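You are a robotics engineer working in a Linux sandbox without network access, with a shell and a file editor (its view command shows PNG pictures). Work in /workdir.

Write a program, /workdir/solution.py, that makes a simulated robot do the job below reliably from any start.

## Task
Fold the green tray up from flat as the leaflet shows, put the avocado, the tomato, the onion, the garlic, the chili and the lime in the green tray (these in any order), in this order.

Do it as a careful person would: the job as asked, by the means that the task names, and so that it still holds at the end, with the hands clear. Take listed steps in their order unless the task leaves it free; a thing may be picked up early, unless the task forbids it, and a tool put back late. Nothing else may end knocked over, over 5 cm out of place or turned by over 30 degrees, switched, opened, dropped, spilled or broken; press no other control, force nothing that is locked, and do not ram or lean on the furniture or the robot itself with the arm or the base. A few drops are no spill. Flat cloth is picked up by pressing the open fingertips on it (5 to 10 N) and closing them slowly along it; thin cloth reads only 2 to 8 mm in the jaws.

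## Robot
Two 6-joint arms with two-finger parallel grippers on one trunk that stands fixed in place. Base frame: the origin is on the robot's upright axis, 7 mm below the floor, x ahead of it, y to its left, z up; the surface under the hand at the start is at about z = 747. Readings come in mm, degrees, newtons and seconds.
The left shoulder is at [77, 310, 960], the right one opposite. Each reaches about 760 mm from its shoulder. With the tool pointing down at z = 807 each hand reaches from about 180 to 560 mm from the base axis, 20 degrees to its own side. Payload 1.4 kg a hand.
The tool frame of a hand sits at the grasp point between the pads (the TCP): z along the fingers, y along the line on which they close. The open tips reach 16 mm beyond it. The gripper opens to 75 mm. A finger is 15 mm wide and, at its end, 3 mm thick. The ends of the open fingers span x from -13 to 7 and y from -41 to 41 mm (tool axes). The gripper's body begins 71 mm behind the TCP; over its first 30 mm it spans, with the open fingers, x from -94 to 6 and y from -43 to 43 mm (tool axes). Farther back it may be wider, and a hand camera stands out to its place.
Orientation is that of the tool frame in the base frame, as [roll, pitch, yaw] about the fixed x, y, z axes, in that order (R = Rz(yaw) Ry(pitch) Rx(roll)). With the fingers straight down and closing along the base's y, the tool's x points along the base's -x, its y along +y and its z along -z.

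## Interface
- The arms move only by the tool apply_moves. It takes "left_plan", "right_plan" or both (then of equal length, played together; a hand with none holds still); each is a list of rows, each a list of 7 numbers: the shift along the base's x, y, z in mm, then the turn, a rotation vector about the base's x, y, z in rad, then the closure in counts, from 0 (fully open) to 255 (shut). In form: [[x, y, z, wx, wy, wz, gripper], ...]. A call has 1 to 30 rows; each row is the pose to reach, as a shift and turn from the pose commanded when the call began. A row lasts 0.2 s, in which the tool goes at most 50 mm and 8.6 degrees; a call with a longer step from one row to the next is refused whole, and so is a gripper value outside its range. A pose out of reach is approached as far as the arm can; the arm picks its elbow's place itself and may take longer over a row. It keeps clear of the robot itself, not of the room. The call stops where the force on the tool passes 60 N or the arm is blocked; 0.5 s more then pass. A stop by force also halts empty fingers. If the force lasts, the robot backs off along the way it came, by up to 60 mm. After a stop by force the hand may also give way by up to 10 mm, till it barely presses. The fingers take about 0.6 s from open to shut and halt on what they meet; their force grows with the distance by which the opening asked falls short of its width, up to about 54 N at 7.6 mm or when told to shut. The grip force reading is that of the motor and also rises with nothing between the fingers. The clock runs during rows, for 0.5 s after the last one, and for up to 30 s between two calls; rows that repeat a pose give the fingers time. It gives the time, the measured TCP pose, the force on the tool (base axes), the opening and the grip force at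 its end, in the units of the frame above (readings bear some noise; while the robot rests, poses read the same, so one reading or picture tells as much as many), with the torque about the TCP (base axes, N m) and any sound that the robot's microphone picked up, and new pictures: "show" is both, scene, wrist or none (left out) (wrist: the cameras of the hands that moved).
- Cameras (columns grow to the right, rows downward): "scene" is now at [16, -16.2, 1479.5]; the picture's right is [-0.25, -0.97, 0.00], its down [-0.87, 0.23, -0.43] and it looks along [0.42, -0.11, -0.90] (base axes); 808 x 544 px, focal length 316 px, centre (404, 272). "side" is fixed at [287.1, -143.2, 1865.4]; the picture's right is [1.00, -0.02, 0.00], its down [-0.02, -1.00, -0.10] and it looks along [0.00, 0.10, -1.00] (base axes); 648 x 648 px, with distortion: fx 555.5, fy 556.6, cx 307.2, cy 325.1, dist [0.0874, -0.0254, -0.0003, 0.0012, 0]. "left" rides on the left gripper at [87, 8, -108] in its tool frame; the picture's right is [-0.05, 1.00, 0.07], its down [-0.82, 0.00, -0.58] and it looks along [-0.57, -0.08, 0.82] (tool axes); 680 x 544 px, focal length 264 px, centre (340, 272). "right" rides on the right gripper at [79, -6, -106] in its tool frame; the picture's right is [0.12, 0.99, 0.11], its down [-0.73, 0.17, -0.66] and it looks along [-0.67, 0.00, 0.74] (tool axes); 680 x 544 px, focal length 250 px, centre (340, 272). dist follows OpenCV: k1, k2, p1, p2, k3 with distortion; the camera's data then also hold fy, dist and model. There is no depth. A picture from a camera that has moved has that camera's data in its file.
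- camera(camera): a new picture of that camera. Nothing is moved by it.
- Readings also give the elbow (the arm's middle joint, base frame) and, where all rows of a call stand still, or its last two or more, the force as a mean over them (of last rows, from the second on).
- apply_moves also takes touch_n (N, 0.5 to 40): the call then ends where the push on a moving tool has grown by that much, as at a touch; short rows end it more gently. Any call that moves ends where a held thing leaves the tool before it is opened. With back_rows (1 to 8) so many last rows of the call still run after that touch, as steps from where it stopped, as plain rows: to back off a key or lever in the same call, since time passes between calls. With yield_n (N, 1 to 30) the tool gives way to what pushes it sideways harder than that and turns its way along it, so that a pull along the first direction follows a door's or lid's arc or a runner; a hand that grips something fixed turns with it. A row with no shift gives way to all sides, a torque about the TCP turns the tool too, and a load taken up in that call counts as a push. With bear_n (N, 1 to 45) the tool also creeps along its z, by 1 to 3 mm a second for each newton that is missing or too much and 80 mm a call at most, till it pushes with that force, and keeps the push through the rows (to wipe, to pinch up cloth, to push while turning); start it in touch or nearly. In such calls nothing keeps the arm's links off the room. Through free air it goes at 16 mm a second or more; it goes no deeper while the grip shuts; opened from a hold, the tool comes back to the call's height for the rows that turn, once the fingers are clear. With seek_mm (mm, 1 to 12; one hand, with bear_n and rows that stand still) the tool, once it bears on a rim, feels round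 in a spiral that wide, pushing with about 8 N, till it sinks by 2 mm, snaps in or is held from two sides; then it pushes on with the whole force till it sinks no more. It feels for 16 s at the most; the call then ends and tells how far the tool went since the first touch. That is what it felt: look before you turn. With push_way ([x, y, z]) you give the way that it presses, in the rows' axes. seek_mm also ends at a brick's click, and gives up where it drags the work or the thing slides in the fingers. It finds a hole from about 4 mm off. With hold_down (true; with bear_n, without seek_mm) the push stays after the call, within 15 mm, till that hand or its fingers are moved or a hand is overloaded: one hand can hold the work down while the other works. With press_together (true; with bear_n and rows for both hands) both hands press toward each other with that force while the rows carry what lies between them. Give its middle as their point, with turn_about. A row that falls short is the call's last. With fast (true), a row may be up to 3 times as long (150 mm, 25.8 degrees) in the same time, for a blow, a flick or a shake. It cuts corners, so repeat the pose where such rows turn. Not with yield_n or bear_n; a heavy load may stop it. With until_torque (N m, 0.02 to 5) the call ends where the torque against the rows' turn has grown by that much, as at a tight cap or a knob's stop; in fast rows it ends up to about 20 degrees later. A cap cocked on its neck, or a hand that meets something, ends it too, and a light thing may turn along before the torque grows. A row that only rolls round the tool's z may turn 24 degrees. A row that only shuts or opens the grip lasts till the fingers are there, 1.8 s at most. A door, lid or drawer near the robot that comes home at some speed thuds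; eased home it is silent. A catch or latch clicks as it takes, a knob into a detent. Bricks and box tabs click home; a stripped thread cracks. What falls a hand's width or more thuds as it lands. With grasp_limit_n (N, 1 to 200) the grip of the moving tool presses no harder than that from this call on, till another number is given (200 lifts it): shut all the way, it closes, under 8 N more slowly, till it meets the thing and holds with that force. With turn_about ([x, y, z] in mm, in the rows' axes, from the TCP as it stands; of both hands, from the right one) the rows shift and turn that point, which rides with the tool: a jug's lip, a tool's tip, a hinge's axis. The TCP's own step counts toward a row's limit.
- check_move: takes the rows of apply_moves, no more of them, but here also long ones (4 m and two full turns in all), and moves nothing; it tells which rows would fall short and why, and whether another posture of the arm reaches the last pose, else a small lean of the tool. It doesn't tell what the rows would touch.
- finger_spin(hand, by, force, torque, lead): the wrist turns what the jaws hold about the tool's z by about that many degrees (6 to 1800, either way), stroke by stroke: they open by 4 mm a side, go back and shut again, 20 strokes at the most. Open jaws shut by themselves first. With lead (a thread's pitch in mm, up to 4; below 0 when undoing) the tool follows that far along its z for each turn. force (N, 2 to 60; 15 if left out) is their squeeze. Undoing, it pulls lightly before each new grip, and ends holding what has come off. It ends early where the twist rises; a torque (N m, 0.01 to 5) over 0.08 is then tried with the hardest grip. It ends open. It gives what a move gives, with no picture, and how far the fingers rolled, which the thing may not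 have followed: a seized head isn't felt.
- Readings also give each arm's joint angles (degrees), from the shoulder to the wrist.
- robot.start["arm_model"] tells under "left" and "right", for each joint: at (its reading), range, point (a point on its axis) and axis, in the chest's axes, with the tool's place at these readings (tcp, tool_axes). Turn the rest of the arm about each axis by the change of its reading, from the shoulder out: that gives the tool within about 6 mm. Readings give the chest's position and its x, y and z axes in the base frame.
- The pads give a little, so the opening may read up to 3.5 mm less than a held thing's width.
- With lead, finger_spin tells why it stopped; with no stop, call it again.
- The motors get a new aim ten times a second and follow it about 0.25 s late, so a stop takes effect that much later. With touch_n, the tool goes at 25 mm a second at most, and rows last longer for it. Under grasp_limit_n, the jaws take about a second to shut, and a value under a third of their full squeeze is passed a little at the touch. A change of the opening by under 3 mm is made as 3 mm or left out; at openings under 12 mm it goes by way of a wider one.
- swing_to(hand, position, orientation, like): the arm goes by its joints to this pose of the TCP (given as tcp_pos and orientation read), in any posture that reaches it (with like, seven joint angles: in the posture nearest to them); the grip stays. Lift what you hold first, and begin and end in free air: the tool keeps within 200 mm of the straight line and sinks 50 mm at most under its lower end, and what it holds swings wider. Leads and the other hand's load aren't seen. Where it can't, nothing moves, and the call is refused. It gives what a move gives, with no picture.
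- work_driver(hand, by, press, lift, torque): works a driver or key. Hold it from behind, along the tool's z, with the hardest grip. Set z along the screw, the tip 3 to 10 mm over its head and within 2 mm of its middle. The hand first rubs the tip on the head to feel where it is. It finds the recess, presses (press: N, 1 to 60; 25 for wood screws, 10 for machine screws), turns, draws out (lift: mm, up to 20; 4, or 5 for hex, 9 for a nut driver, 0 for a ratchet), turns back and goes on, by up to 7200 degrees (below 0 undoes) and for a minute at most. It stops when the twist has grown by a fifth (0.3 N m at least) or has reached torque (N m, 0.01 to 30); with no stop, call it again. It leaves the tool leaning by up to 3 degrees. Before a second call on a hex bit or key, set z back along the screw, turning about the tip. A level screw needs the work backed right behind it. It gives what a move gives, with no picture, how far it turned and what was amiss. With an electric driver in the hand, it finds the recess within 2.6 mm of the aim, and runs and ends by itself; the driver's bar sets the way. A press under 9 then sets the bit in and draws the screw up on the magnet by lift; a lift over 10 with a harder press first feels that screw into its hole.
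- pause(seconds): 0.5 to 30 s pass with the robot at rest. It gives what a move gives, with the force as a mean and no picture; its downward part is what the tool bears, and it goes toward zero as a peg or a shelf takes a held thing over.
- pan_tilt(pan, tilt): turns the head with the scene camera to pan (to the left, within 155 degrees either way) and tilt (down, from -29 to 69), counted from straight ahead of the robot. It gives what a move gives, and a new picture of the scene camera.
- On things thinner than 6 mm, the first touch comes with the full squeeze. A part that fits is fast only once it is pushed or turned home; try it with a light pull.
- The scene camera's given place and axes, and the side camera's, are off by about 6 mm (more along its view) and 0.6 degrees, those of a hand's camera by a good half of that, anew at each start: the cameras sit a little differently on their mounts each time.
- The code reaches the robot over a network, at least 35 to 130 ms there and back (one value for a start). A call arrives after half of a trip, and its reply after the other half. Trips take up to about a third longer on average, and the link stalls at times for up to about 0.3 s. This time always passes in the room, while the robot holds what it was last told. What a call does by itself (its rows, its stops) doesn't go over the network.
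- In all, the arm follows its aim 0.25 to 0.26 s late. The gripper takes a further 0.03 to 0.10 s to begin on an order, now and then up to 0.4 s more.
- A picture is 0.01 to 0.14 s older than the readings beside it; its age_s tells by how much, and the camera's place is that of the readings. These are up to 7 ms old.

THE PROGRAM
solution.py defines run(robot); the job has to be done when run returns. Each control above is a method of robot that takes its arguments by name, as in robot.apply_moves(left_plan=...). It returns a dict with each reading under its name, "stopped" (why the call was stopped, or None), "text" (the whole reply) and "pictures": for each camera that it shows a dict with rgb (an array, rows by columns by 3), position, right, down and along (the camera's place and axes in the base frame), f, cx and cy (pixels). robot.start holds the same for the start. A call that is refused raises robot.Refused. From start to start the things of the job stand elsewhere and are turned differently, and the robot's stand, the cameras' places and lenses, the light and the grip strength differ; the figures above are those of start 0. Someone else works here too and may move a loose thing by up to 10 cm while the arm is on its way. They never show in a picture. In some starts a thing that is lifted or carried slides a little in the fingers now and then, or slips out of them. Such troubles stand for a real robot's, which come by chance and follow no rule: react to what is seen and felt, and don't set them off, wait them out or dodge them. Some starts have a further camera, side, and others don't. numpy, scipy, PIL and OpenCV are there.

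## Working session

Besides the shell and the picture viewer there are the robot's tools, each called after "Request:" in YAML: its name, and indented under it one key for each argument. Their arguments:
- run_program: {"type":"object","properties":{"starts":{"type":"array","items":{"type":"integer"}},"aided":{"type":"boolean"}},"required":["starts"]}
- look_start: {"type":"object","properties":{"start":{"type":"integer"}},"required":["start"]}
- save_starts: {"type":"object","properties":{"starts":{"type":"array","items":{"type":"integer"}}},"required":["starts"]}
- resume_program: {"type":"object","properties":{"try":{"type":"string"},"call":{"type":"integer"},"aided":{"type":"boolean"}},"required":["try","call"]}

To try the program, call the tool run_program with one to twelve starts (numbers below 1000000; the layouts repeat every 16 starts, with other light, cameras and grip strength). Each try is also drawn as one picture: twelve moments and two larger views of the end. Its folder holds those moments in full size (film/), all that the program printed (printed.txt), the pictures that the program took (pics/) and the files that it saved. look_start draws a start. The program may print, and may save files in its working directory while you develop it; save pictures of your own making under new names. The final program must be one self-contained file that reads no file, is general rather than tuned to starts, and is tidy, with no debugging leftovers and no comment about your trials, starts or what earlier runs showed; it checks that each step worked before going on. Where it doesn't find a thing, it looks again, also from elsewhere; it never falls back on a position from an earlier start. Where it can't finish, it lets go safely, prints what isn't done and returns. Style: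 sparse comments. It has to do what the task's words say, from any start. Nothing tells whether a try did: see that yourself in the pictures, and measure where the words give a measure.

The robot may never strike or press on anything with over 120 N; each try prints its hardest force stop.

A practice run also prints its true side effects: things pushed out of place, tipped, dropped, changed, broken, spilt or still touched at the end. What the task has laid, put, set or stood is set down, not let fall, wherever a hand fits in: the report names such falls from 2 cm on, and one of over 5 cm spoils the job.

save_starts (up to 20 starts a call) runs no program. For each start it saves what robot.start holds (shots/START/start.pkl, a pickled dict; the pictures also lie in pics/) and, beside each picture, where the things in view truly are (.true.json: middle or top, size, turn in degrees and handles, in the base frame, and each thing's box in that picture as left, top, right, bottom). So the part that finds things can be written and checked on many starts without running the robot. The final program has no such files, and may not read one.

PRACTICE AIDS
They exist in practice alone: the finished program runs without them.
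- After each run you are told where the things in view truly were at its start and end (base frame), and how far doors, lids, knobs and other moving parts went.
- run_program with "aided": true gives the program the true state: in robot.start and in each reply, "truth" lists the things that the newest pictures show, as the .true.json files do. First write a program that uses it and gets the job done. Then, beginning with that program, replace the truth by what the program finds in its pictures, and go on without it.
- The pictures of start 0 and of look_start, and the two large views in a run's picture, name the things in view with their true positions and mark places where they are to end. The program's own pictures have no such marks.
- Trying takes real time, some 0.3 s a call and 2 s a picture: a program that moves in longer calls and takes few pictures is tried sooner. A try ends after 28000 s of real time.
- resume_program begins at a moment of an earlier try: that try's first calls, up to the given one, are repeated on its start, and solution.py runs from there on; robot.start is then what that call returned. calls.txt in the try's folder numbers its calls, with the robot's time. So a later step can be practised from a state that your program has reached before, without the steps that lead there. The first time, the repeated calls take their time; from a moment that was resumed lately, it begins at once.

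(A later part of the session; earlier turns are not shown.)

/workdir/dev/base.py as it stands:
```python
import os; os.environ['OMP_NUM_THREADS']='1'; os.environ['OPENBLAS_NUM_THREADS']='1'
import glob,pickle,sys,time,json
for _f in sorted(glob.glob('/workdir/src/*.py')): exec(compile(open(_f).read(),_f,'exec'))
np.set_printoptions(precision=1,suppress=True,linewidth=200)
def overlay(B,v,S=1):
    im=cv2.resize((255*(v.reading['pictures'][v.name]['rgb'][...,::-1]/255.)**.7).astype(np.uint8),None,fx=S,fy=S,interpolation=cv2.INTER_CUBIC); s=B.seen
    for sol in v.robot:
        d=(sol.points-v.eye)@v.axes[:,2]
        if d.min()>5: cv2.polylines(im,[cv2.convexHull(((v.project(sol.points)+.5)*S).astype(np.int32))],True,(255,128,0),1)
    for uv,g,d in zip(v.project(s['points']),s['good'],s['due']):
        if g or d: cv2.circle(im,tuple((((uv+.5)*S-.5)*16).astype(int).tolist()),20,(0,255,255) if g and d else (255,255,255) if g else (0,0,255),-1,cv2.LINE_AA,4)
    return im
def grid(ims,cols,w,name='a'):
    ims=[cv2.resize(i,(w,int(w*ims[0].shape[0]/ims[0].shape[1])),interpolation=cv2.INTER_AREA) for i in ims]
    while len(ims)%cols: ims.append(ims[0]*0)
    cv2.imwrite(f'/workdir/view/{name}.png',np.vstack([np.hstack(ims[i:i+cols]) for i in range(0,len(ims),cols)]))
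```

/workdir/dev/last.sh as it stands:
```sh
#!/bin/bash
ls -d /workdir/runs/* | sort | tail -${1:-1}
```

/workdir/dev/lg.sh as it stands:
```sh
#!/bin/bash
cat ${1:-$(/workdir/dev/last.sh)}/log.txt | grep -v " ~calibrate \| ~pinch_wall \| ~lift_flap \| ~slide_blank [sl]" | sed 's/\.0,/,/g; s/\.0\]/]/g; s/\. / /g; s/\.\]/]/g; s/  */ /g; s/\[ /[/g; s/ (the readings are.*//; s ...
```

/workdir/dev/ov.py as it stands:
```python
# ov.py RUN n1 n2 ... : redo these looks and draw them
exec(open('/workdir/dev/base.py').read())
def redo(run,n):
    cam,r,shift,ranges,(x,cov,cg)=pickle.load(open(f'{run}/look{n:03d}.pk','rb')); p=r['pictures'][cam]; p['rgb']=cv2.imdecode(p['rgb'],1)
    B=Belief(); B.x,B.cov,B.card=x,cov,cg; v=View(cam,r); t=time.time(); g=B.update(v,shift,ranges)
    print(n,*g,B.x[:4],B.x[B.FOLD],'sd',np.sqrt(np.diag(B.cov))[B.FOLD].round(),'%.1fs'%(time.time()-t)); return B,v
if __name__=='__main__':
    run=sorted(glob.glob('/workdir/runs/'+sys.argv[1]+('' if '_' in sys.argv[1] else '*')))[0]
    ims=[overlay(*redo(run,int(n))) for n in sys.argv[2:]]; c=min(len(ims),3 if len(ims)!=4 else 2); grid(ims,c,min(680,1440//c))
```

```bash
cd /workdir; for r in $(dev/last.sh 4); do echo $r; dev/lg.sh $r 48; done
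```

```text
/workdir/runs/058_start11
 #11 left hand OOR: row 3 (row 3: the arm can't take that pose from this posture; short by 6.0 mm and 4.0 degrees)
 #13 left hand OOR: row 5 (row 5: the arm is stretched; short by 25.0 mm and 7.0 degrees)
#34 survey T [495 -197 743 -22] off [4 -4 3] edge299 g[1 -1] a[-9 2] t[2 0] o[-2 0] l[-3 1] c[0 1]
 plan [495 -197 -22] [399 -127 5] []
#44 ~slide_blank r 377/17 T[430 -133 743 -3] tip[-1 -211 101] w0 F[0 0 -1]
#50 survey T [430 -133 743 -3] off [5 -2 3] edge299 g[1 -1] a[-7 2] t[2 -1] o[-1 0] l[-2 2] c[1 0]
 plan [430 -133 -3] [398 -123 5] []
#59 ~slide_blank r 374/6 T[405 -126 743 2] tip[0 -155 102] w0 F[4 0 0]
#65 survey T [405 -126 743 2] off [4 -1 4] edge299 g[2 -2] a[-6 2] t[3 -2] o[0 -1] l[-1 1] c[2 0]
 plan [405 -126 2] [397 -126 5] []
#67 raise_walls r 405/2 T[404 -126 743 2]
#79 pinch_wall r 356/23 B8(9) T[409 -128 743 3] tip[-12 -168 110] w75 F[2 -1 0]
#91 pinch_wall r 357/37 B20(21) T[398 -130 743 2] tip[11 -168 108] w75 F[2 0 0]
#103 pinch_wall r 353/21 B34(35) T[398 -130 743 3]
#107 raise_walls l 384/17 T[401 -129 743 3]
#118 pinch_wall l 345/26 F7(8) T[397 -129 743 3]
#130 pinch_wall l 363/61 F18(19) T[412 -141 744 2] tip[-19 180 114] w75 F[-1 0 -1]
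 #136 stopped in row 18 (left hand):  67 N
FAILED the left arm was stopped: stopped in row 18 (left hand):  67 N
 #137 left hand OOR: row 1 (row 1: joint 4 at its end (1 is at the shoulder); short by 9.0 mm and 2.0 degrees)
 #138 heard: thud
 #145 left hand OOR: row 3 (row 3: joint 4 at its end (1 is at the shoulder); short by 30.0 mm and 1.0 degrees)
 #146 right hand OOR: row 4 (row 4: joint 4 at its end (1 is at the shoulder); short by 38.0 mm and 0.0 degrees)
#148 survey T [412 -141 744 2] off [34 -811 -95] edge299 g[-29 809] a[-29 814] t[-28 809] o[-31 810] c[-29 812]
 #151 heard: thud, thud
/workdir/runs/058_start16
#38 survey T [370 -16 751 5] off [0 -1 5] edge210 g[-1 0] a[2 -2] t[-1 -2] o[-2 -2] l[1 2] c[-1 1]
 plan [370 -16 5] [386 -26 -5] []
#47 ~slide_blank r 304/26 T[383 -25 752 -5] tip[52 -220 104] w0 F[-1 -1 -1]
#53 survey T [384 -25 752 -5] off [1 -2 5] edge210 g[-2 0] a[1 -2] t[-1 -2] o[-2 -2] l[0 2] c[-2 1]
 plan [384 -25 -5] [392 -35 -3] []
#55 raise_walls r 408/2 T[383 -23 751 -5]
#67 pinch_wall r 365/18 B-1(0) T[372 -26 750 -5] tip[11 -169 110] w75 F[2 1 0]
#78 pinch_wall r 364/20 B-1(0) T[353 -26 750 -6] tip[24 -166 110] w74 F[3 1 -1]
#90 pinch_wall r 364/18 B-1(0) T[337 -26 750 -6] tip[17 -170 109] w75 F[2 0 0]
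#102 pinch_wall r 366/19 B-1(-0) T[325 -28 750 -7] tip[13 -166 111] w75 F[2 1 0]
#114 pinch_wall r 363/20 B-0(-0) T[312 -27 750 -7] tip[15 -170 109] w74 F[2 1 0]
#126 pinch_wall r 367/19 B-1(0) T[295 -28 749 -7] tip[20 -165 111] w74 F[2 1 -1]
#138 pinch_wall r 156/226 B-19(0) T[288 -29 749 -7]
#144 pinch_wall r 299/84 B-1(0) T[278 -28 749 -7]
#156 pinch_wall r 292/92 B-1(-0) T[265 -27 749 -7] tip[14 -169 109] w75 F[2 1 0]
#168 pinch_wall r 276/110 B-1(-0) T[255 -27 749 -8] tip[14 -167 111] w74 F[2 2 1]
FAILED a long wall would not come up
#172 survey T [253 -27 749 -8] off [1 -2 2] edge210 g[0 1] a[3 -1] t[1 -1] o[-1 0] l[2 4] c[0 2]
/workdir/runs/058_start4
#38 survey T [336 139 748 36] off [5 -1 3] edge210 g[-4 2] a[0 -9] t[-5 -1] o[-7 -1] l[2 -1] c[2 -1]
 plan [336 139 36] [384 69 4] []
#48 ~slide_blank r 299/35 T[382 70 748 4] tip[-51 -219 99] w0 F[-1 0 -1]
#54 survey T [382 70 748 4] off [5 -1 3] edge210 g[-4 2] a[0 -9] t[-4 -1] o[-7 -1] l[2 -2] c[2 -2]
 plan [382 70 4] [382 70 4] []
#56 raise_walls l 401/5 T[382 70 748 4]
#68 pinch_wall l 367/21 B-1(0) T[377 72 748 4]
#80 pinch_wall l 362/24 B1(2) T[368 76 748 4]
#92 pinch_wall l 363/21 B2(3) T[359 77 748 4]
#104 pinch_wall l 366/22 B2(3) T[347 81 748 4] tip[13 165 110] w74 F[2 0 0]
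#116 pinch_wall l 362/26 B2(3) T[345 83 748 4]
#128 pinch_wall l 364/23 B2(3) T[338 86 748 4]
#139 pinch_wall l 369/21 B2(3) T[330 90 748 4]
#151 pinch_wall l 364/22 B3(4) T[319 91 748 4] tip[13 169 109] w75 F[3 0 0]
#163 pinch_wall l 364/23 B3(4) T[318 93 748 3]
FAILED a long wall would not come up
#167 survey T [317 92 748 3] off [3 -1 3] edge210 g[-3 2] a[1 -9] t[-3 -1] o[-4 -2] l[2 -3] c[3 -2]
/workdir/runs/058_start7
#38 survey T [514 -52 744 -4] off [17 5 3] edge295 g[-6 1] a[-1 2] t[-6 -3] o[-11 4] l[6 5] c[3 3]
 plan [514 -52 -4] [394 -42 -4] []
#48 ~slide_blank r 1/379 T[400 -48 744 -3] tip[-59 -152 102] w0 F[0 0 -1]
#54 survey T [399 -47 744 -3] off [-86 5 4] edge295 g[97 -1] a[101 -1] t[98 -6] o[92 1] l[108 2] c[105 1]
 plan [399 -47 -3] [391 -37 -3] []
#56 raise_walls r 20/376 T[399 -46 744 -3]
#62 raise_walls r 383/3 T[495 -46 746 3]
#73 pinch_wall r 322/22 B2(0) T[496 -50 747 4]
#84 pinch_wall r 352/19 B2(0) T[497 -51 747 4]
#95 pinch_wall r 352/20 B1(0) T[500 -53 747 4]
#106 pinch_wall r 357/19 B1(0) T[507 -56 747 6] tip[-13 -166 107] w75 F[0 0 -1]
#117 pinch_wall r 359/19 B1(0) T[516 -60 747 8] tip[-14 -167 109] w75 F[-3 0 -1]
#128 pinch_wall r 358/19 B1(0) T[524 -62 747 9]
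#139 pinch_wall r 361/20 B1(0) T[528 -63 747 10]
#150 pinch_wall r 360/19 B0(0) T[528 -67 747 10]
#161 pinch_wall r 362/20 B2(0) T[537 -67 747 10]
FAILED a long wall would not come up
#165 survey T [542 -69 746 8] off [13 6 6] edge295 g[-6 2] a[-1 4] t[-6 -2] o[-11 4] l[6 6] c[2 4]
```

```bash
cd /workdir && for s in 16 4 11; do echo == $s; grep pinch_wall runs/058_start$s/moves.txt | head -16 | awk 'NR%8>=2 && NR%8<=5' | sed 's/pinch_wall//; s/  */ /g'; done; grep -A6 "^#133" runs/058_start11/moves.txt| sed 's/  */ /g' | head -5; for s in 7 11; do grep slide_blank runs/058_start$s/moves.txt | head -10 | tail -8 | sed 's/slide_blank//; s/  */ /g'; done; grep -c . runs/058_start7/moves.txt; grep "~calib" runs/058_start7/log.txt | cut -c1-60 | sed 's/  */ /g' | awk 'NR%2==0'
```

```text
== 16
#58 r [108 -69 3] w75.0 g0 [1 0 3]
#59 r [ 83 -71 4] w75.0 g0 [-4 -1 39]
#60 r [ 85 -70 4] w69.5 g20 [ 4 2 40]
#61 r [ 5 -81 6] w68.3 g18 [ 6 5 52]
#70 r [109 -69 3] w75.0 g0 [2 2 4]
#71 r [ 83 -71 3] w75.0 g0 [ 2 1 38]
#72 r [ 84 -71 4] w67.6 g19 [ 4 1 39]
#73 r [ 6 -82 5] w66.2 g20 [ 5 4 50]
== 4
#59 l [107 69 1] w75.0 g0 [ 2 -1 -1]
#60 l [82 71 -1] w74.8 g0 [ 1 -2 33]
#61 l [80 71 -1] w68.2 g18 [ 0 1 33]
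#62 l [31 73 0] w67.0 g18 [ 8 -4 44]
#71 l [107 70 1] w75.0 g0 [ 0 0 -1]
#72 l [82 72 -1] w75.0 g0 [ 2 0 34]
#73 l [80 72 -1] w68.5 g17 [ 0 1 32]
#74 l [30 76 0] w67.5 g18 [ 5 -2 44]
== 11
#70 r [108 -70 2] w74.8 g0 [2 3 3]
#71 r [ 80 -71 -1] w75.2 g0 [-1 -1 35]
#72 r [ 82 -71 -1] w68.8 g21 [ 3 0 34]
#73 r [ 73 -69 1] w66.8 g20 [ 9 1 36]
#82 r [107 -70 2] w74.8 g0 [-2 -1 3]
#83 r [ 83 -71 -1] w74.8 g0 [ 3 1 34]
#84 r [ 81 -71 -1] w68.4 g21 [ 1 1 34]
#85 r [ 72 -68 1] w58.0 g9 [10 2 34]
#133 pinch_wall l [-115 68 2] w74.8 g0 [-2 3 1]
#134 pinch_wall l [-92 69 2] w74.8 g0 [-1 -1 29]
#135 pinch_wall l [-89 69 2] w47.2 g28 [ 0 -1 28]
#136 pinch_wall l [-70 53 6] w40.8 g23 [ 2 -3 17]
#137 rise l [313 -80 768] w28.0 g17 [ 1 -1 9]
#41 r [ 454 -208 849] w0.0 g35 [-4 -1 -1]
#42 r [ 454 -207 744] w0.0 g36 [-2 0 1]
#43 l [407 171 744] w0.0 g36 [4 0 2]
#43 r [ 373 -209 744] w0.0 g35 [ 2 0 -1]
#44 l [361 180 744] w0.0 g35 [1 0 0]
#44 r [ 333 -198 745] w0.0 g35 [0 0 0]
#45 l [359 181 847] w0.0 g35 [ 0 0 -2]
#45 r [ 333 -196 846] w0.0 g35 [ 0 0 -1]
#37 r [ 412 -398 847] w0.0 g43 [-3 1 0]
#38 r [ 414 -399 746] w0.0 g42 [2 0 4]
#39 l [390 60 745] w0.0 g39 [-1 1 4]
#39 r [ 413 -383 746] w0.0 g43 [ 0 -3 7]
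#40 l [328 86 747] w0.0 g39 [ 1 0 -1]
#40 r [ 418 -346 747] w0.0 g43 [1 0 0]
#41 l [329 87 845] w0.0 g39 [ 3 -3 0]
#41 r [ 417 -345 843] w0.0 g43 [ 0 0 -1]
131
#8 ~calibrate l 102/324 T[519 -53 734 -4] tip[-82 21 72] 
#12 ~calibrate l 72/137 T[520 -52 736 -4] tip[-83 0 73] 
#16 ~calibrate l 65/163 T[518 -54 738 -4] tip[-201 145 8
#22 ~calibrate r 78/337 T[516 -52 743 -4] tip[-72 -78 115] 
#26 ~calibrate r 45/174 T[514 -51 743 -4] tip[-125 -152 7
#30 ~calibrate r 81/281 T[514 -52 743 -4] tip[ -86 -109 8
#34 ~calibrate r 114/166 T[514 -51 744 -4] tip[-85 -60 41]
```

```bash
cd /workdir && python3 dev/ov.py 058_start7 6 8 22
```

```text
6 55 397 [517.5 -55.4 736.3  -3.8] [-0.  0.  0.  0.  0.  0.  0. -0.  0.  0.  0.  0.] sd [0. 0. 0. 0. 0. 0. 0. 0. 0. 0. 0. 0.] 0.3s
8 102 324 [519.3 -53.5 734.3  -3.9] [-0. -0. -0.  0.  0.  0. -0. -0. -0.  0.  0.  0.] sd [0. 0. 0. 0. 0. 0. 0. 0. 0. 0. 0. 0.] 0.3s
22 78 337 [516.  -51.7 743.3  -4.1] [-0.  0. -0.  0. -0. -0.  0.  0. -0. -0. -0. -0.] sd [0. 0. 0. 0. 0. 0. 0. 0. 0. 0. 0. 0.] 0.2s
```

View /workdir/view/a.png

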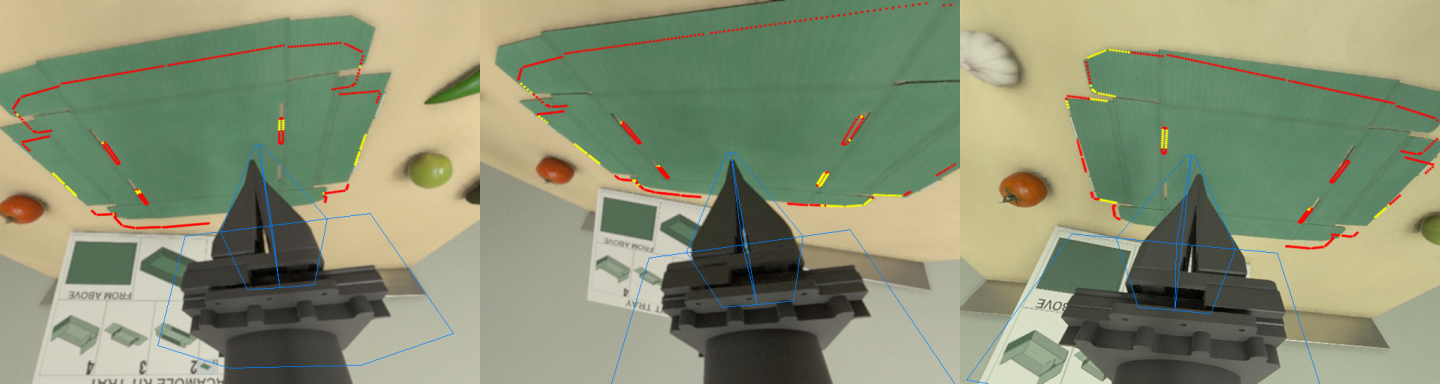

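```bash
cd /workdir && wc -l src/* dev/* && cat src/00_geom.py src/10_arm.py src/20_card.py
```

```text
    83 src/00_geom.py
    72 src/10_arm.py
    79 src/20_card.py
   296 src/30_est.py
   152 src/40_motion.py
   187 src/50_scene.py
    90 src/55_slide.py
   259 src/60_fold.py
    16 dev/base.py
    41 dev/calfit.py
    37 dev/calfit2.py
    11 dev/calv.py
     8 dev/cam.py
    35 dev/dry.py
    18 dev/e1.py
    22 dev/e10.py
    19 dev/e11.py
    13 dev/e12.py
    18 dev/e13.py
    24 dev/e14.py
    17 dev/e15.py
    22 dev/e16.py
    27 dev/e17.py
     4 dev/e18.py
    28 dev/e19.py
    25 dev/e2.py
     4 dev/e20.py
     3 dev/e21.py
    14 dev/e22.py
    12 dev/e23.py
    15 dev/e24.py
    10 dev/e25.py
     8 dev/e26.py
    12 dev/e27.py
    19 dev/e28.py
    14 dev/e29.py
    12 dev/e3.py
    17 dev/e30.py
    23 dev/e31.py
     9 dev/e32.py
    20 dev/e4.py
    21 dev/e5.py
    16 dev/e6.py
    15 dev/e7.py
    11 dev/e8.py
    17 dev/e9.py
    85 dev/hook.py
     2 dev/last.sh
     2 dev/lg.sh
   160 dev/lib.py
     2 dev/mk.sh
    17 dev/off.py
     9 dev/ov.py
    15 dev/sheet.py
     7 dev/shots.py
    15 dev/stiff.py
    24 dev/tplan.py
    26 dev/tscene.py
   110 dev/vis.py
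    53 dev/wall.py
  2402 total
"""Folds the green tray as the leaflet shows and packs the six vegetables into it. Units: mm, degrees, N."""
import itertools
import re

import cv2
import numpy as np
from scipy.ndimage import grey_erosion, uniform_filter1d
from scipy.optimize import least_squares
from scipy.spatial import ConvexHull
from scipy.spatial.transform import Rotation

HANDS = ('left', 'right')
SIDE = {'left': 1, 'right': -1}
HAND_ON = {1: 'left', -1: 'right'}
X, Y, Z = np.eye(3)
DOWN = np.diag([-1., 1., -1.])
RAD = np.pi / 180


class Failed(Exception):
    pass


# ---------------------------------------------------------------- geometry

def sin(a):
    return np.sin(np.radians(a))


def cos(a):
    return np.cos(np.radians(a))


def norm(v):
    return np.linalg.norm(v, axis=-1)


def unit(v):
    return np.asarray(v, float) / (norm(v)[..., None] + 1e-12)


def dot(a, b):
    return np.sum(a * b, axis=-1)


def turn(rotvec):
    return cv2.Rodrigues(np.radians(np.asarray(rotvec, float)))[0]


def turn_of(R):
    return np.degrees(Rotation.from_matrix(R).as_rotvec())


def box(xs, ys, zs):
    return [(x, y, z) for x in xs for y in ys for z in zs]


class Solid:
    """A convex body."""

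    def __init__(self, points, planes=None):
        self.points = np.array(points, float)
        self.planes = np.unique(ConvexHull(points).equations.round(5), axis=0) if planes is None else planes

    def placed(self, p, R):
        normals = self.planes[:, :3] @ R.T
        return Solid(self.points @ R.T + p, np.c_[normals, self.planes[:, 3] - normals @ p])

    def entry(self, origin, rays, grow=0.):
        """Where each ray enters the body, in ray lengths; inf for a miss."""
        slope = rays @ self.planes[:, :3].T + 1e-9
        t = (grow - self.planes[:, :3] @ origin - self.planes[:, 3]) / slope
        near = np.where(slope < 0, t, 0).max(-1)
        return np.where(np.maximum(near, 0) < np.where(slope > 0, t, np.inf).min(-1), near, np.inf)

    def gap(self, points):
        return (points @ self.planes[:, :3].T + self.planes[:, 3]).max(-1)


def first_hit(solids, origin, rays, grow=0.):
    return np.min([s.entry(origin, rays, grow) for s in solids], axis=0)


# ---------------------------------------------------------------- arms

JOINT_RANGE = np.array([[-148, 173], [-88, 118], [14, 175], [-88, 88], [2, 178], [-118, 118]], float)
SERVO_GIVE = np.array([.16, .14, .17, 4., 4.1, 6.])  # degrees per N m
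CHEST = np.array([0, 0, 960.])
UPPER_ARM, FOREARM, WRIST, ELBOW_BEND = 264., 252.3, 74., 13.76
TCP_FROM_WRIST = np.array([44.5, 0, 166.3])
FINGER = {s: Solid(box((-5, 6), (0, 3 * s), [16]) + box((-72, 6), (0, 25 * s), [-62])) for s in (1, -1)}
PALM = Solid(box((-94, 6), (-43, 43), (-62, -104)))
CUFF = Solid(box((-78, -10), (-34, 34), (-104, -235)))
CAMERA = Solid(box((55, 110), (-30, 30), (-95, -140)))


def forward(hand, q):
    """Tool place and axes, and a point and the axis of each joint."""
    s = SIDE[hand]
    out = np.array([cos(q[0]), -s * sin(q[0]), 0])
    across = np.array([-out[1], out[0], 0])
    pitch = q[1] + q[2] + q[3]
    upper, fore, wrist, pivot = (out * sin(a) + Z * cos(a) for a in (q[1], q[1] + q[2] - ELBOW_BEND, pitch, pitch - 90))
    points = np.cumsum([CHEST + [60, 300 * s, 0], 20 * out, UPPER_ARM * upper, FOREARM * fore, WRIST * wrist, 0 * Z], 0)
    z = wrist * sin(q[4]) - s * across * cos(q[4])
    R = np.column_stack([-pivot, np.cross(pivot, z), z]) @ turn(-s * q[5] * Z)
    return points[5] + R @ TCP_FROM_WRIST, R, points, np.array([-s * Z, across, across, across, s * pivot, -s * z])


def inverse(hand, p, R):
    s = SIDE[hand]
    w = p - R @ TCP_FROM_WRIST - CHEST - [60, 300 * s, 0]
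    out = unit([w[0], w[1], 0])
    z = R[:, 2]
    pitch = np.arctan2(z @ out, z[2]) % (2 * np.pi)
    r, h = w @ out - WRIST * np.sin(pitch) - 20, w[2] - WRIST * np.cos(pitch)
    c = (r * r + h * h - UPPER_ARM ** 2 - FOREARM ** 2) / (2 * UPPER_ARM * FOREARM)
    bend = np.arccos(np.clip(c, -1, 1))
    shoulder = np.arctan2(r, h) - np.arctan2(FOREARM * np.sin(bend), UPPER_ARM + FOREARM * np.cos(bend))
    elbow = bend + ELBOW_BEND * RAD
    pivot = np.sin(pitch) * Z - np.cos(pitch) * out
    return np.degrees([-s * np.arctan2(out[1], out[0]), shoulder, elbow, pitch - shoulder - elbow,
                       np.pi / 2 + s * np.arcsin(z[1] * out[0] - z[0] * out[1]),
                       s * np.arctan2(-R[:, 1] @ pivot, -R[:, 0] @ pivot)])


def slack(q):
    return np.minimum(q - JOINT_RANGE[:, 0], JOINT_RANGE[:, 1] - q).min()


def torques(hand, q, force, moment):
    """Joint torques from the arm's own weight, and from a wrench at the tool."""
    p, R, points, axes = forward(hand, q)
    masses = ((1.3, points[1:3].mean(0), 2), (1., points[2:4].mean(0), 3), (.45, points[3], 3), (.4, points[4], 4),
              (.8, p - 106 * R[:, 2], 6))
    sink = np.cross(axes, Z)
    weight = sum(9.81 * m * dot(sink, c - points) * (np.arange(6) < n) for m, c, n in masses)
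    return weight / 1000, dot(axes, np.cross(p - points, force)) / 1000 + axes @ moment


def hand_solids(p, R, width):
    return [FINGER[s].placed(p + s * width / 2 * R[:, 1], R) for s in (1, -1)] + [b.placed(p, R) for b in (PALM, CUFF, CAMERA)]


def link_solids(hand, q):
    points = forward(hand, q)[2]
    ball = 42 * unit(np.array(box((-1, 1), (-1, 1), (-1, 1)) + [X, Y, Z, -X, -Y, -Z]))
    return [Solid(np.vstack([a + ball, b + ball])) for a, b in zip(points[1:4], points[2:5])]


def read_pose(reading, hand):
    return (np.array(reading[hand + '_tcp_pos'], float),
            Rotation.from_euler('xyz', reading[hand + '_orientation'], degrees=True).as_matrix())


# ---------------------------------------------------------------- the card
# Tray frame: x towards the back wall, y along the tray to the left, z up from the table.

CARD = 3.
HALF_WIDTH, HALF_LENGTH, EAR_ROOT, WALL, RIM, INNER = 86.5, 133.3, 130., 53.3, 6.8, 50.2
FLAP = WALL + RIM + INNER


class Panel:
    """A stiff part of the blank, given flat, with samples along its edges (which run anticlockwise)."""

    def __init__(self, parent, pivot, axis, corners, cuts, mirror):
        self.parent, self.pivot, self.axis = parent, np.array([*np.multiply(pivot, mirror), CARD / 2]), axis
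        self.solid = Solid([(*np.multiply(c, mirror), z) for c in corners for z in (0, CARD)])
        rows = []
        for line, flips in cuts:
            for a, b in zip(np.array(line, float), line[1:]):
                d = unit(b - a)
                for t in np.linspace(0, 1, max(5, round(norm(b - a) / 3)) + 1)[1:-1]:
                    rows += [[*(a + t * (b - a)) * m, CARD / 2, d[1] * m[0], -d[0] * m[1], 0] for m in np.multiply(flips, mirror)]
        self.points, self.normals = np.hsplit(np.reshape(rows, (-1, 6)), 2)


def make_panels():
    once, both_x, both_y = [(1, 1)], [(1, 1), (-1, 1)], [(1, 1), (1, -1)]
    edge, top, rim, end = HALF_WIDTH + WALL, HALF_LENGTH + WALL, HALF_LENGTH + WALL + RIM, HALF_LENGTH + FLAP
    slot = [(28.2, 123.8), (28.2, 129.1), (64.3, 129.1), (64.3, 123.8), (28.2, 123.8)]
    ear = [(138, EAR_ROOT), (133.7, 188), (122.2, 211.6), (94, 211.6), (90.7, 207), (90.7, EAR_ROOT)]

    def strip(x0, y0, x1, y1):
        return [(-x0, y0), (x0, y0), (x1, y1), (-x1, y1)]

    panels = {'floor': Panel(None, (0, 0), Z, strip(HALF_WIDTH, -HALF_LENGTH, HALF_WIDTH, HALF_LENGTH),
                             [(slot, both_x + [(1, -1), (-1, -1)])], (1, 1))}
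    for s in (1, -1):
        wall = [(x, y) for x in (HALF_WIDTH, edge) for y in (-EAR_ROOT, EAR_ROOT)]
        panels['wall', s] = Panel('floor', (HALF_WIDTH, 0), -s * Y, wall,
                                  [([(edge, 0), (edge, EAR_ROOT)], both_y), ([(85, EAR_ROOT), (85, 0)], both_y)], (s, 1))
        for t in (1, -1):
            panels['ear', s, t] = Panel(('wall', s), (0, EAR_ROOT), t * X, ear, [(ear, once)], (s, t))
        panels['outer', s] = Panel('floor', (0, HALF_LENGTH), s * X, strip(88, HALF_LENGTH, 88, top),
                                   [([(88.3, HALF_LENGTH + 4), (88.3, top)], both_x), ([(0, 132), (80, 132)], both_x)], (1, s))
        panels['rim', s] = Panel(('outer', s), (0, top), s * X, strip(84.5, top, 84.5, rim),
                                 [([(0, top - 1.5), (80, top - 1.5)], both_x)], (1, s))
        panels['inner', s] = Panel(('rim', s), (0, rim), s * X, strip(84.5, rim, 81.5, end),
                                   [([(84, rim), (81.1, end), (65, end)], both_x), ([(28, end), (0, end)], both_x)], (1, s))
    return panels


PANELS = make_panels()
HINGES = list(PANELS)[1:]


def ancestry(name):
    return [] if name == 'floor' else [name] + ancestry(PANELS[name].parent)


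def pose_panels(origin, axes, angles):
    poses = {'floor': (origin, axes)}
    for name, angle in zip(HINGES, angles):
        panel = PANELS[name]
        p, R = poses[panel.parent]
        folded = R @ turn(angle * panel.axis)
        poses[name] = p + (R - folded) @ panel.pivot, folded
    return poses


def edge_samples(poses, names):
    """Points on the edges, their outward directions, their panels' normals and which hinges carry them."""
    parts = [(PANELS[n].points @ poses[n][1].T + poses[n][0], PANELS[n].normals @ poses[n][1].T,
              np.tile(poses[n][1][:, 2], (len(PANELS[n].points), 1)),
              np.tile([h in ancestry(n) for h in HINGES], (len(PANELS[n].points), 1))) for n in names]
    return [np.vstack(column) for column in zip(*parts)]


def panel_solids(poses, names=PANELS):
    return [PANELS[n].solid.placed(*poses[n]) for n in names]
```

```bash
cd /workdir && cat src/30_est.py
```

```text
# ---------------------------------------------------------------- seeing the tray

def sample(image, uv):
    flat = np.asarray(uv, np.float32).reshape(len(uv), -1, 2)
    return cv2.remap(image, flat, None, cv2.INTER_LINEAR, borderMode=cv2.BORDER_REPLICATE).reshape(uv.shape[:-1] + image.shape[2:])


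class View:
    """A picture, with the readings taken beside it and the best known place of its camera."""

    def __init__(self, name, reading):
        picture = reading['pictures'][name]
        self.name, self.reading = name, reading
        self.rgb = cv2.GaussianBlur(picture['rgb'].astype(np.float32), (0, 0), .7) + 3
        self.colour = np.log(self.rgb) @ np.float32([[1, 0, 0], [-1, -1, 1], [0, 1, 0]])  # redness, blueness, brightness
        self.size = np.array(self.rgb.shape[1::-1])
        self.f, self.centre = picture['f'], np.array([picture['cx'], picture['cy']]) - .5
        axes = np.column_stack([picture['right'], picture['down'], picture['along']])
        self.told = np.array(picture['position'], float), Rotation.from_matrix(axes).as_matrix()
        self.eye, self.axes = self.told
        self.card, self.robot = np.array([-.4, -.3, 4.5]), []

    def project(self, points):
        d = (points - self.eye) @ self.axes
        return self.centre + self.f * d[..., :2] / np.maximum(d[..., 2:], 1e-3)

    def rays(self, uv):
        return (uv - self.centre) / self.f @ self.axes[:, :2].T + self.axes[:, 2]

    def on_level(self, uv, z):
        rays = self.rays(uv)
        return self.eye + rays * (z - self.eye[2]) / np.minimum(rays[..., 2:], -1e-3)

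    def inside(self, uv, border=4):
        return ((uv > border) & (uv < self.size - 1 - border)).all(-1)

    def shows(self, points):
        return self.inside(self.project(points)) & (first_hit(self.robot, self.eye, points - self.eye, 3) > 1)

    def cover(self, solids, grow):
        """The pixels that show these bodies."""
        uv = np.stack(np.meshgrid(*(np.arange(.5, n, 2) for n in self.size)), -1)
        rays, covered = self.rays(uv), np.zeros(uv.shape[:2], bool)
        for solid in solids:
            corners, depth = self.project(solid.points), ((solid.points - self.eye) @ self.axes[:, 2]).min()
            margin = 3 * grow * self.f / depth if depth > 10 else np.inf
            near = ((uv > corners.min(0) - margin) & (uv < corners.max(0) + margin)).all(-1)
            covered[near] |= np.isfinite(solid.entry(self.eye, rays[near], grow))
        return covered.repeat(2, 0).repeat(2, 1)[:self.size[1], :self.size[0]]

    def find_edges(self, points, outward, normals, slot, card, reach):
        """Looks across each edge sample, as far as reach (px), for where its green face ends."""
        facing = np.sign(dot(self.eye - points, normals))[:, None] * normals
        points = points + CARD / 2 * facing
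        uv = self.project(points)
        across = unit(self.project(points + np.cross(normals, outward)) - uv)[:, ::-1] * [1, -1]
        spread = dot(self.project(points + outward) - uv, across)
        across *= np.sign(spread)[:, None]
        cut = dot(self.project(points - CARD * facing) - uv, across)
        depth = (points - self.eye) @ self.axes[:, 2]
        behind = first_hit(card, self.eye, self.rays(uv + (np.maximum(cut, 0) + 2.5)[:, None] * across)) - depth
        before = first_hit(card, self.eye, self.rays(uv)) - depth
        contrast = (cut > 1) | np.isinf(behind) | slot
        usable = self.shows(points) & (abs(spread) > np.where(slot, .3, .12)) & (before > -3) & (behind > np.where(slot, -12, 12))
        reach = np.broadcast_to(reach, len(uv))
        steps = np.arange(-np.ceil(reach.max()) - 2, np.ceil(reach.max()) + 2.1, .5)
        shift, found = np.zeros(len(uv)), np.zeros(len(uv), bool)
        if usable.any():
            red, green, _ = np.moveaxis(sample(self.rgb, uv[usable, None] + steps[:, None] * across[usable, None]), 2, 0)
            excess = np.maximum(green - np.exp(-self.card[0] - .42) * red, -2)
            hue = np.log(green / red) + self.card[0]
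            by_hue = contrast[usable, None]
            fade = np.minimum(hue[:, :-8] - hue[:, 8:], .45) / .45 * (excess[:, 8:] < .6 * excess[:, :-8])
            shade = np.minimum(abs(np.log(green[:, :-8] / green[:, 8:])) / .3, 1)
            score = np.where(by_hue, fade, shade) * (hue[:, :-8] > -.25)
            score = cv2.blur(score, (5, 1))
            away = abs(steps[4:-4]) / reach[usable, None]
            rows = np.arange(len(score))
            best = (score * (1 - .5 * away ** 2) * (away <= 1)).argmax(1)
            slope = np.where(by_hue, np.maximum(-np.diff(excess), 0), abs(np.diff(green)))
            weights = slope[rows[:, None], best[:, None] + np.arange(8)] ** 2 + 1e-9
            shift[usable] = steps[4 + best] + weights @ np.linspace(-1.75, 1.75, 8) / weights.sum(1)
            found[usable] = score[rows, best] > .4
        return dict(points=points, across=across, hit=uv + shift[:, None] * across, shift=shift,
                    found=found & self.inside(uv + shift[:, None] * across), due=usable & contrast)


class Belief:
    """Kalman estimate of the tray's place and fold angles and of the errors in the arms' and cameras' readings."""
    TRAY, FOLD, TRUNK, HEAD, JITTER = (np.arange(a, b) for a, b in ((0, 4), (4, 16), (16, 22), (58, 64), (64, 70)))
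    ARM = {'left': np.arange(22, 40), 'right': np.arange(40, 58)}  # joint offsets, joint flex, camera mount

    def __init__(self):
        self.x = np.zeros(70)
        self.x[:3] = 400, 0, 742
        for part in self.ARM.values():
            self.x[part[6:12]] = .08, .08, .08, .45, .45, .5
        arm = [1.5, 1.5, 1.5, 3, 3, 3, .03, .03, .03, .12, .12, .2, 2.5, 2.5, 2.5, .3, .3, .3]
        self.cov = np.diag(np.square([50, 50, 15, 20] + [.05] * 12 + [3, 3, 3, .6, 1, 1.2] + arm * 2 + [6, 6, 9, .9, .6, .6] + [1] * 6))
        self.card = {}

    def forget(self, part, spread, value=None):
        self.cov[part, :] = self.cov[:, part] = 0
        self.cov[part, part] = np.square(spread)
        if value is not None:
            self.x[part] = value

    def blur(self, part, spread):
        self.cov[part, part] += np.square(spread)

    def tray(self, x=None):
        x = self.x if x is None else x
        return x[:3].copy(), turn(x[3] * Z)

    def angle(self, *name):
        return self.x[self.FOLD[HINGES.index(name)]]

    def panels(self, x=None):
        x = self.x if x is None else x
        return pose_panels(*self.tray(x), x[self.FOLD])

    def tool(self, hand, reading, x=None):
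        """Where the tool truly is."""
        x = self.x if x is None else x
        offset, flex, _ = x[self.ARM[hand]].reshape(3, 6)
        q = inverse(hand, *read_pose(reading, hand))
        force = np.array(reading[hand + '_wrist_force'])
        weight, load = torques(hand, q, force, reading[hand + '_moment'])
        p, R = forward(hand, q + offset + flex * (weight + load * np.clip(norm(force) / 6 - .5, 0, 1)))[:2]
        lean = turn(x[self.TRUNK[3:]])
        return CHEST + x[self.TRUNK[:3]] + lean @ (p - CHEST), lean @ R

    def joints_for(self, hand, p, R, push=0 * Z, point=0 * Z):
        """The joint command that brings the tool truly to a pose while a point of it pushes with a force."""
        offset, flex, _ = self.x[self.ARM[hand]].reshape(3, 6)
        lean = turn(self.x[self.TRUNK[3:]])
        q = inverse(hand, CHEST + lean.T @ (p - CHEST - self.x[self.TRUNK[:3]]), lean.T @ R)
        weight, load = torques(hand, q, -push, np.cross(R @ point, -push) / 1000)
        command = q - offset - flex * (weight + load) - SERVO_GIVE * load
        return command, min(slack(command), q[2] - JOINT_RANGE[2, 0])

    def camera(self, view, x):
        eye, axes = view.told
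        if view.name in HANDS:
            (p0, R0), (p, R) = read_pose(view.reading, view.name), self.tool(view.name, view.reading, x)
            mount = x[self.ARM[view.name][12:]]
            eye, axes = p + R @ (R0.T @ (eye - p0) + mount[:3]), R @ turn(mount[3:]) @ R0.T @ axes
        else:
            eye, axes = eye + axes @ x[self.HEAD[:3]], axes @ turn(x[self.HEAD[3:]])
        return eye + x[self.JITTER[:3]], turn(x[self.JITTER[3:]]) @ axes

    def place(self, view):
        """Gives a new picture its camera's place and the robot's parts that may hide things in it."""
        load = norm(view.reading[view.name + '_wrist_force']) if view.name in HANDS else 0
        self.forget(self.JITTER, np.repeat([.9, .22], 3) * max(1, load / 8), 0)
        view.eye, view.axes = self.camera(view, self.x)
        view.robot = []
        for hand in HANDS:
            view.robot += hand_solids(*self.tool(hand, view.reading), view.reading[hand + '_grip_width'])[:4 + (hand != view.name)]
            if hand != view.name:
                view.robot += link_solids(hand, inverse(hand, *read_pose(view.reading, hand)))
        view.card = self.card.get(view.name, view.card)
        return view

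    def camera_slopes(self, view, x):
        parts = np.r_[self.TRUNK, self.ARM[view.name]] if view.name in HANDS else self.HEAD
        eye, axes = self.camera(view, x)
        slopes = np.zeros((6, len(x)))
        for i in np.r_[parts, self.JITTER]:
            moved, turned = self.camera(view, x + .01 * (np.arange(len(x)) == i))
            spin = turned @ axes.T
            slopes[:, i] = np.r_[moved - eye, spin[2, 1], spin[0, 2], spin[1, 0]] / .01
        return slopes

    def fit(self, view, names, reaches, start=None):
        """Fits the named panels' edges to the picture, from coarse to fine."""
        x = self.x.copy() if start is None else start.copy()
        prior, info, match = np.linalg.inv(self.cov), None, (0, 0)
        slopes = self.camera_slopes(view, x)
        for reach in reaches:
            view.eye, view.axes = self.camera(view, x)
            if reach == 4:
                slopes = self.camera_slopes(view, x)
            poses = self.panels(x)
            points, outward, normals, carried = edge_samples(poses, names)
            seen = view.find_edges(points, outward, normals, ~carried.any(1), panel_solids(poses), reach)
            ok = seen['found']
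            points, across, miss = seen['points'][ok], seen['across'][ok], seen['shift'][ok]
            local = (points - view.eye) @ view.axes
            pull = np.c_[across, -dot(across, local[:, :2]) / local[:, 2]] * view.f / local[:, 2:] @ view.axes.T
            J = -np.c_[pull, np.cross(points - view.eye, pull)] @ slopes
            J[:, self.TRAY] = np.c_[pull, np.cross(points - x[:3], pull)[:, 2] * RAD]
            for i, name in enumerate(HINGES):
                (p, R), panel = poses[name], PANELS[name]
                J[:, self.FOLD[i]] = np.cross(points - p - R @ panel.pivot, pull) @ R @ panel.axis * RAD * carried[ok, i]
            noise = np.hypot(1.2, 1.2 * view.f / local[:, 2])
            plausible = abs(miss + J @ (x - self.x)) < 4 * np.sqrt(dot(J @ self.cov, J)) + noise
            step = np.zeros(len(x))
            for share in (.5, .3, .2, .15):
                scale = np.maximum(share * reach, noise / 2.5)
                weights = plausible / (1 + ((miss - J @ step) / scale) ** 2) ** 2 / (2.5 * scale) ** 2
                info = prior + J.T @ (J * weights[:, None])
                step = np.linalg.solve(info, J.T @ (weights * miss) + prior @ (self.x - x))
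            x += step
            good = np.zeros(len(ok), bool)
            good[ok] = abs(miss - J @ step) < noise
            seen.update(good=good, carried=carried)
            match = good.sum(), (seen['due'] & ~good).sum()
        return match[0] - .5 * match[1], x, info, seen

    def sweep(self, view, name, angles, names):
        """How well the named panels' edges show in the picture at each angle of a hinge."""
        x, i = self.x.copy(), self.FOLD[HINGES.index(name)]
        poses = self.panels(x)
        fixed = panel_solids(poses, [n for n in PANELS if name not in ancestry(n)])
        (p, R), panel = poses[name], PANELS[name]
        pivot = p + R @ panel.pivot
        turns = np.array([turn((a - x[i]) * R @ panel.axis) for a in angles])
        points, outward, normals, _ = edge_samples(poses, names)
        points, outward, normals = (np.einsum('aij,nj->ani', turns, v[::2]).reshape(-1, 3) for v in (points - pivot, outward, normals))
        seen = view.find_edges(points + pivot, outward, normals, False, fixed, 4)
        score = np.where(seen['found'], 1.4 * np.exp(-(seen['shift'] / 3) ** 2) - .4, -.4 * seen['due'])
        return score.reshape(len(angles), -1).sum(1)

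    def guesses(self, view, ranges):
        """The likeliest sets of angles for the hinges that have been moved."""
        if not ranges:
            return [(0, self.x.copy())]
        name, *rest = sorted(ranges, key=HINGES.index)
        angles = np.arange(ranges[name][0], ranges[name][1] + 1, 1.)
        names = [n for n in HINGES if name in ancestry(n) and not set(ancestry(n)) & set(rest)]
        score = self.sweep(view, name, angles, names) - 2 * ((angles - angles.mean()) / len(angles)) ** 2
        i, found = self.FOLD[HINGES.index(name)], []
        for _ in range(2):
            best = score.argmax()
            self.x[i] = angles[best]
            found += [(score[best] + s, x) for s, x in self.guesses(view, {n: ranges[n] for n in rest})]
            top, score[abs(angles - angles[best]) < 6] = score[best], -np.inf
            if score.max() < .6 * top:
                break
        return sorted(found, key=lambda f: -f[0])[:3]

    def observe(self, part, slopes, miss, noise):
        J = np.zeros((len(miss), len(self.x)))
        J[:, part] = slopes
        gain = self.cov @ J.T @ np.linalg.inv(J @ self.cov @ J.T + noise ** 2 * np.eye(len(miss)))
        self.x = self.x + gain @ miss
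        self.cov = self.cov - gain @ J @ self.cov
        self.cov = (self.cov + self.cov.T) / 2

    def sight_fingertips(self, view):
        """The shut fingertips, seen against the card, tell how the camera sits on the hand."""
        self.place(view)
        p, R = self.tool(view.name, view.reading)
        tip = p + R @ [6, 0, 16]
        uv = view.project(tip)
        up = unit(uv - view.project(tip - R[:, 2]))
        side = np.array([-up[1], up[0]])
        steps = np.arange(-16, 16.1, .25)
        red, green, _ = np.moveaxis(sample(view.rgb, uv + steps[:, None, None] * up + steps[:, None] * side), 2, 0)
        excess = green - np.exp(-view.card[0] - .42) * red
        finger = excess < .55 * np.median(excess[-12:])
        rows = np.flatnonzero(finger.sum(1) < 10)
        if len(rows) and 16 < rows[0] < len(steps) - 16 and finger[rows[0] + 6:].mean() < .01:
            end = np.flatnonzero(finger[rows[0] - 8])
            if 18 < len(end) < 48 and np.ptp(end) < 48:
                slopes = np.array([view.project(tip - axis) - uv for axis in R.T]).T
                self.observe(self.ARM[view.name][12:15], slopes, steps[rows[0]] * up + steps[end].mean() * side, .8)
                return True
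        return False

    def update(self, view, shift=.5, ranges=None):
        """Takes in a picture. shift: how far the tray may have slid; ranges: the spans that moved hinges may lie in."""
        ranges = ranges or {}
        self.blur(self.TRAY, [shift, shift, .02, shift / 3])
        self.blur(self.FOLD, np.where(abs(self.x[self.FOLD]) > 3, 1.5, .1))
        for name, (low, high) in ranges.items():
            self.forget(self.FOLD[HINGES.index(name)], high - low, (low + high) / 2)
        self.place(view)
        origin, axes = self.tray()
        floor = origin + np.array(box(range(-70, 71, 10), range(-110, 111, 10), [CARD])) @ axes.T
        colours = sample(view.colour, view.project(floor))[view.shows(floor)]
        if len(colours) > 30 and np.percentile(colours[:, 0], 40) < -.2:
            view.card = self.card[view.name] = np.percentile(colours, 40, axis=0)
        reaches = (40, 25, 14, 8, 4, 3)
        score, x, info, seen = self.fit(view, [n for n in PANELS if not set(ancestry(n)) & set(ranges)], reaches)
        if ranges:
            before, self.x = self.x, x
            starts = self.guesses(view, {name: span for name, span in ranges.items() if np.ptp(span) > 30})
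            self.x = before
            score, x, info, seen = max((self.fit(view, PANELS, reaches[2:], s) for _, s in starts), key=lambda f: f[0])
        self.x, self.cov, self.seen = x, np.linalg.inv(info), seen
        view.eye, view.axes = self.camera(view, x)
        return seen['good'].sum(), (seen['due'] & ~seen['good']).sum()
```

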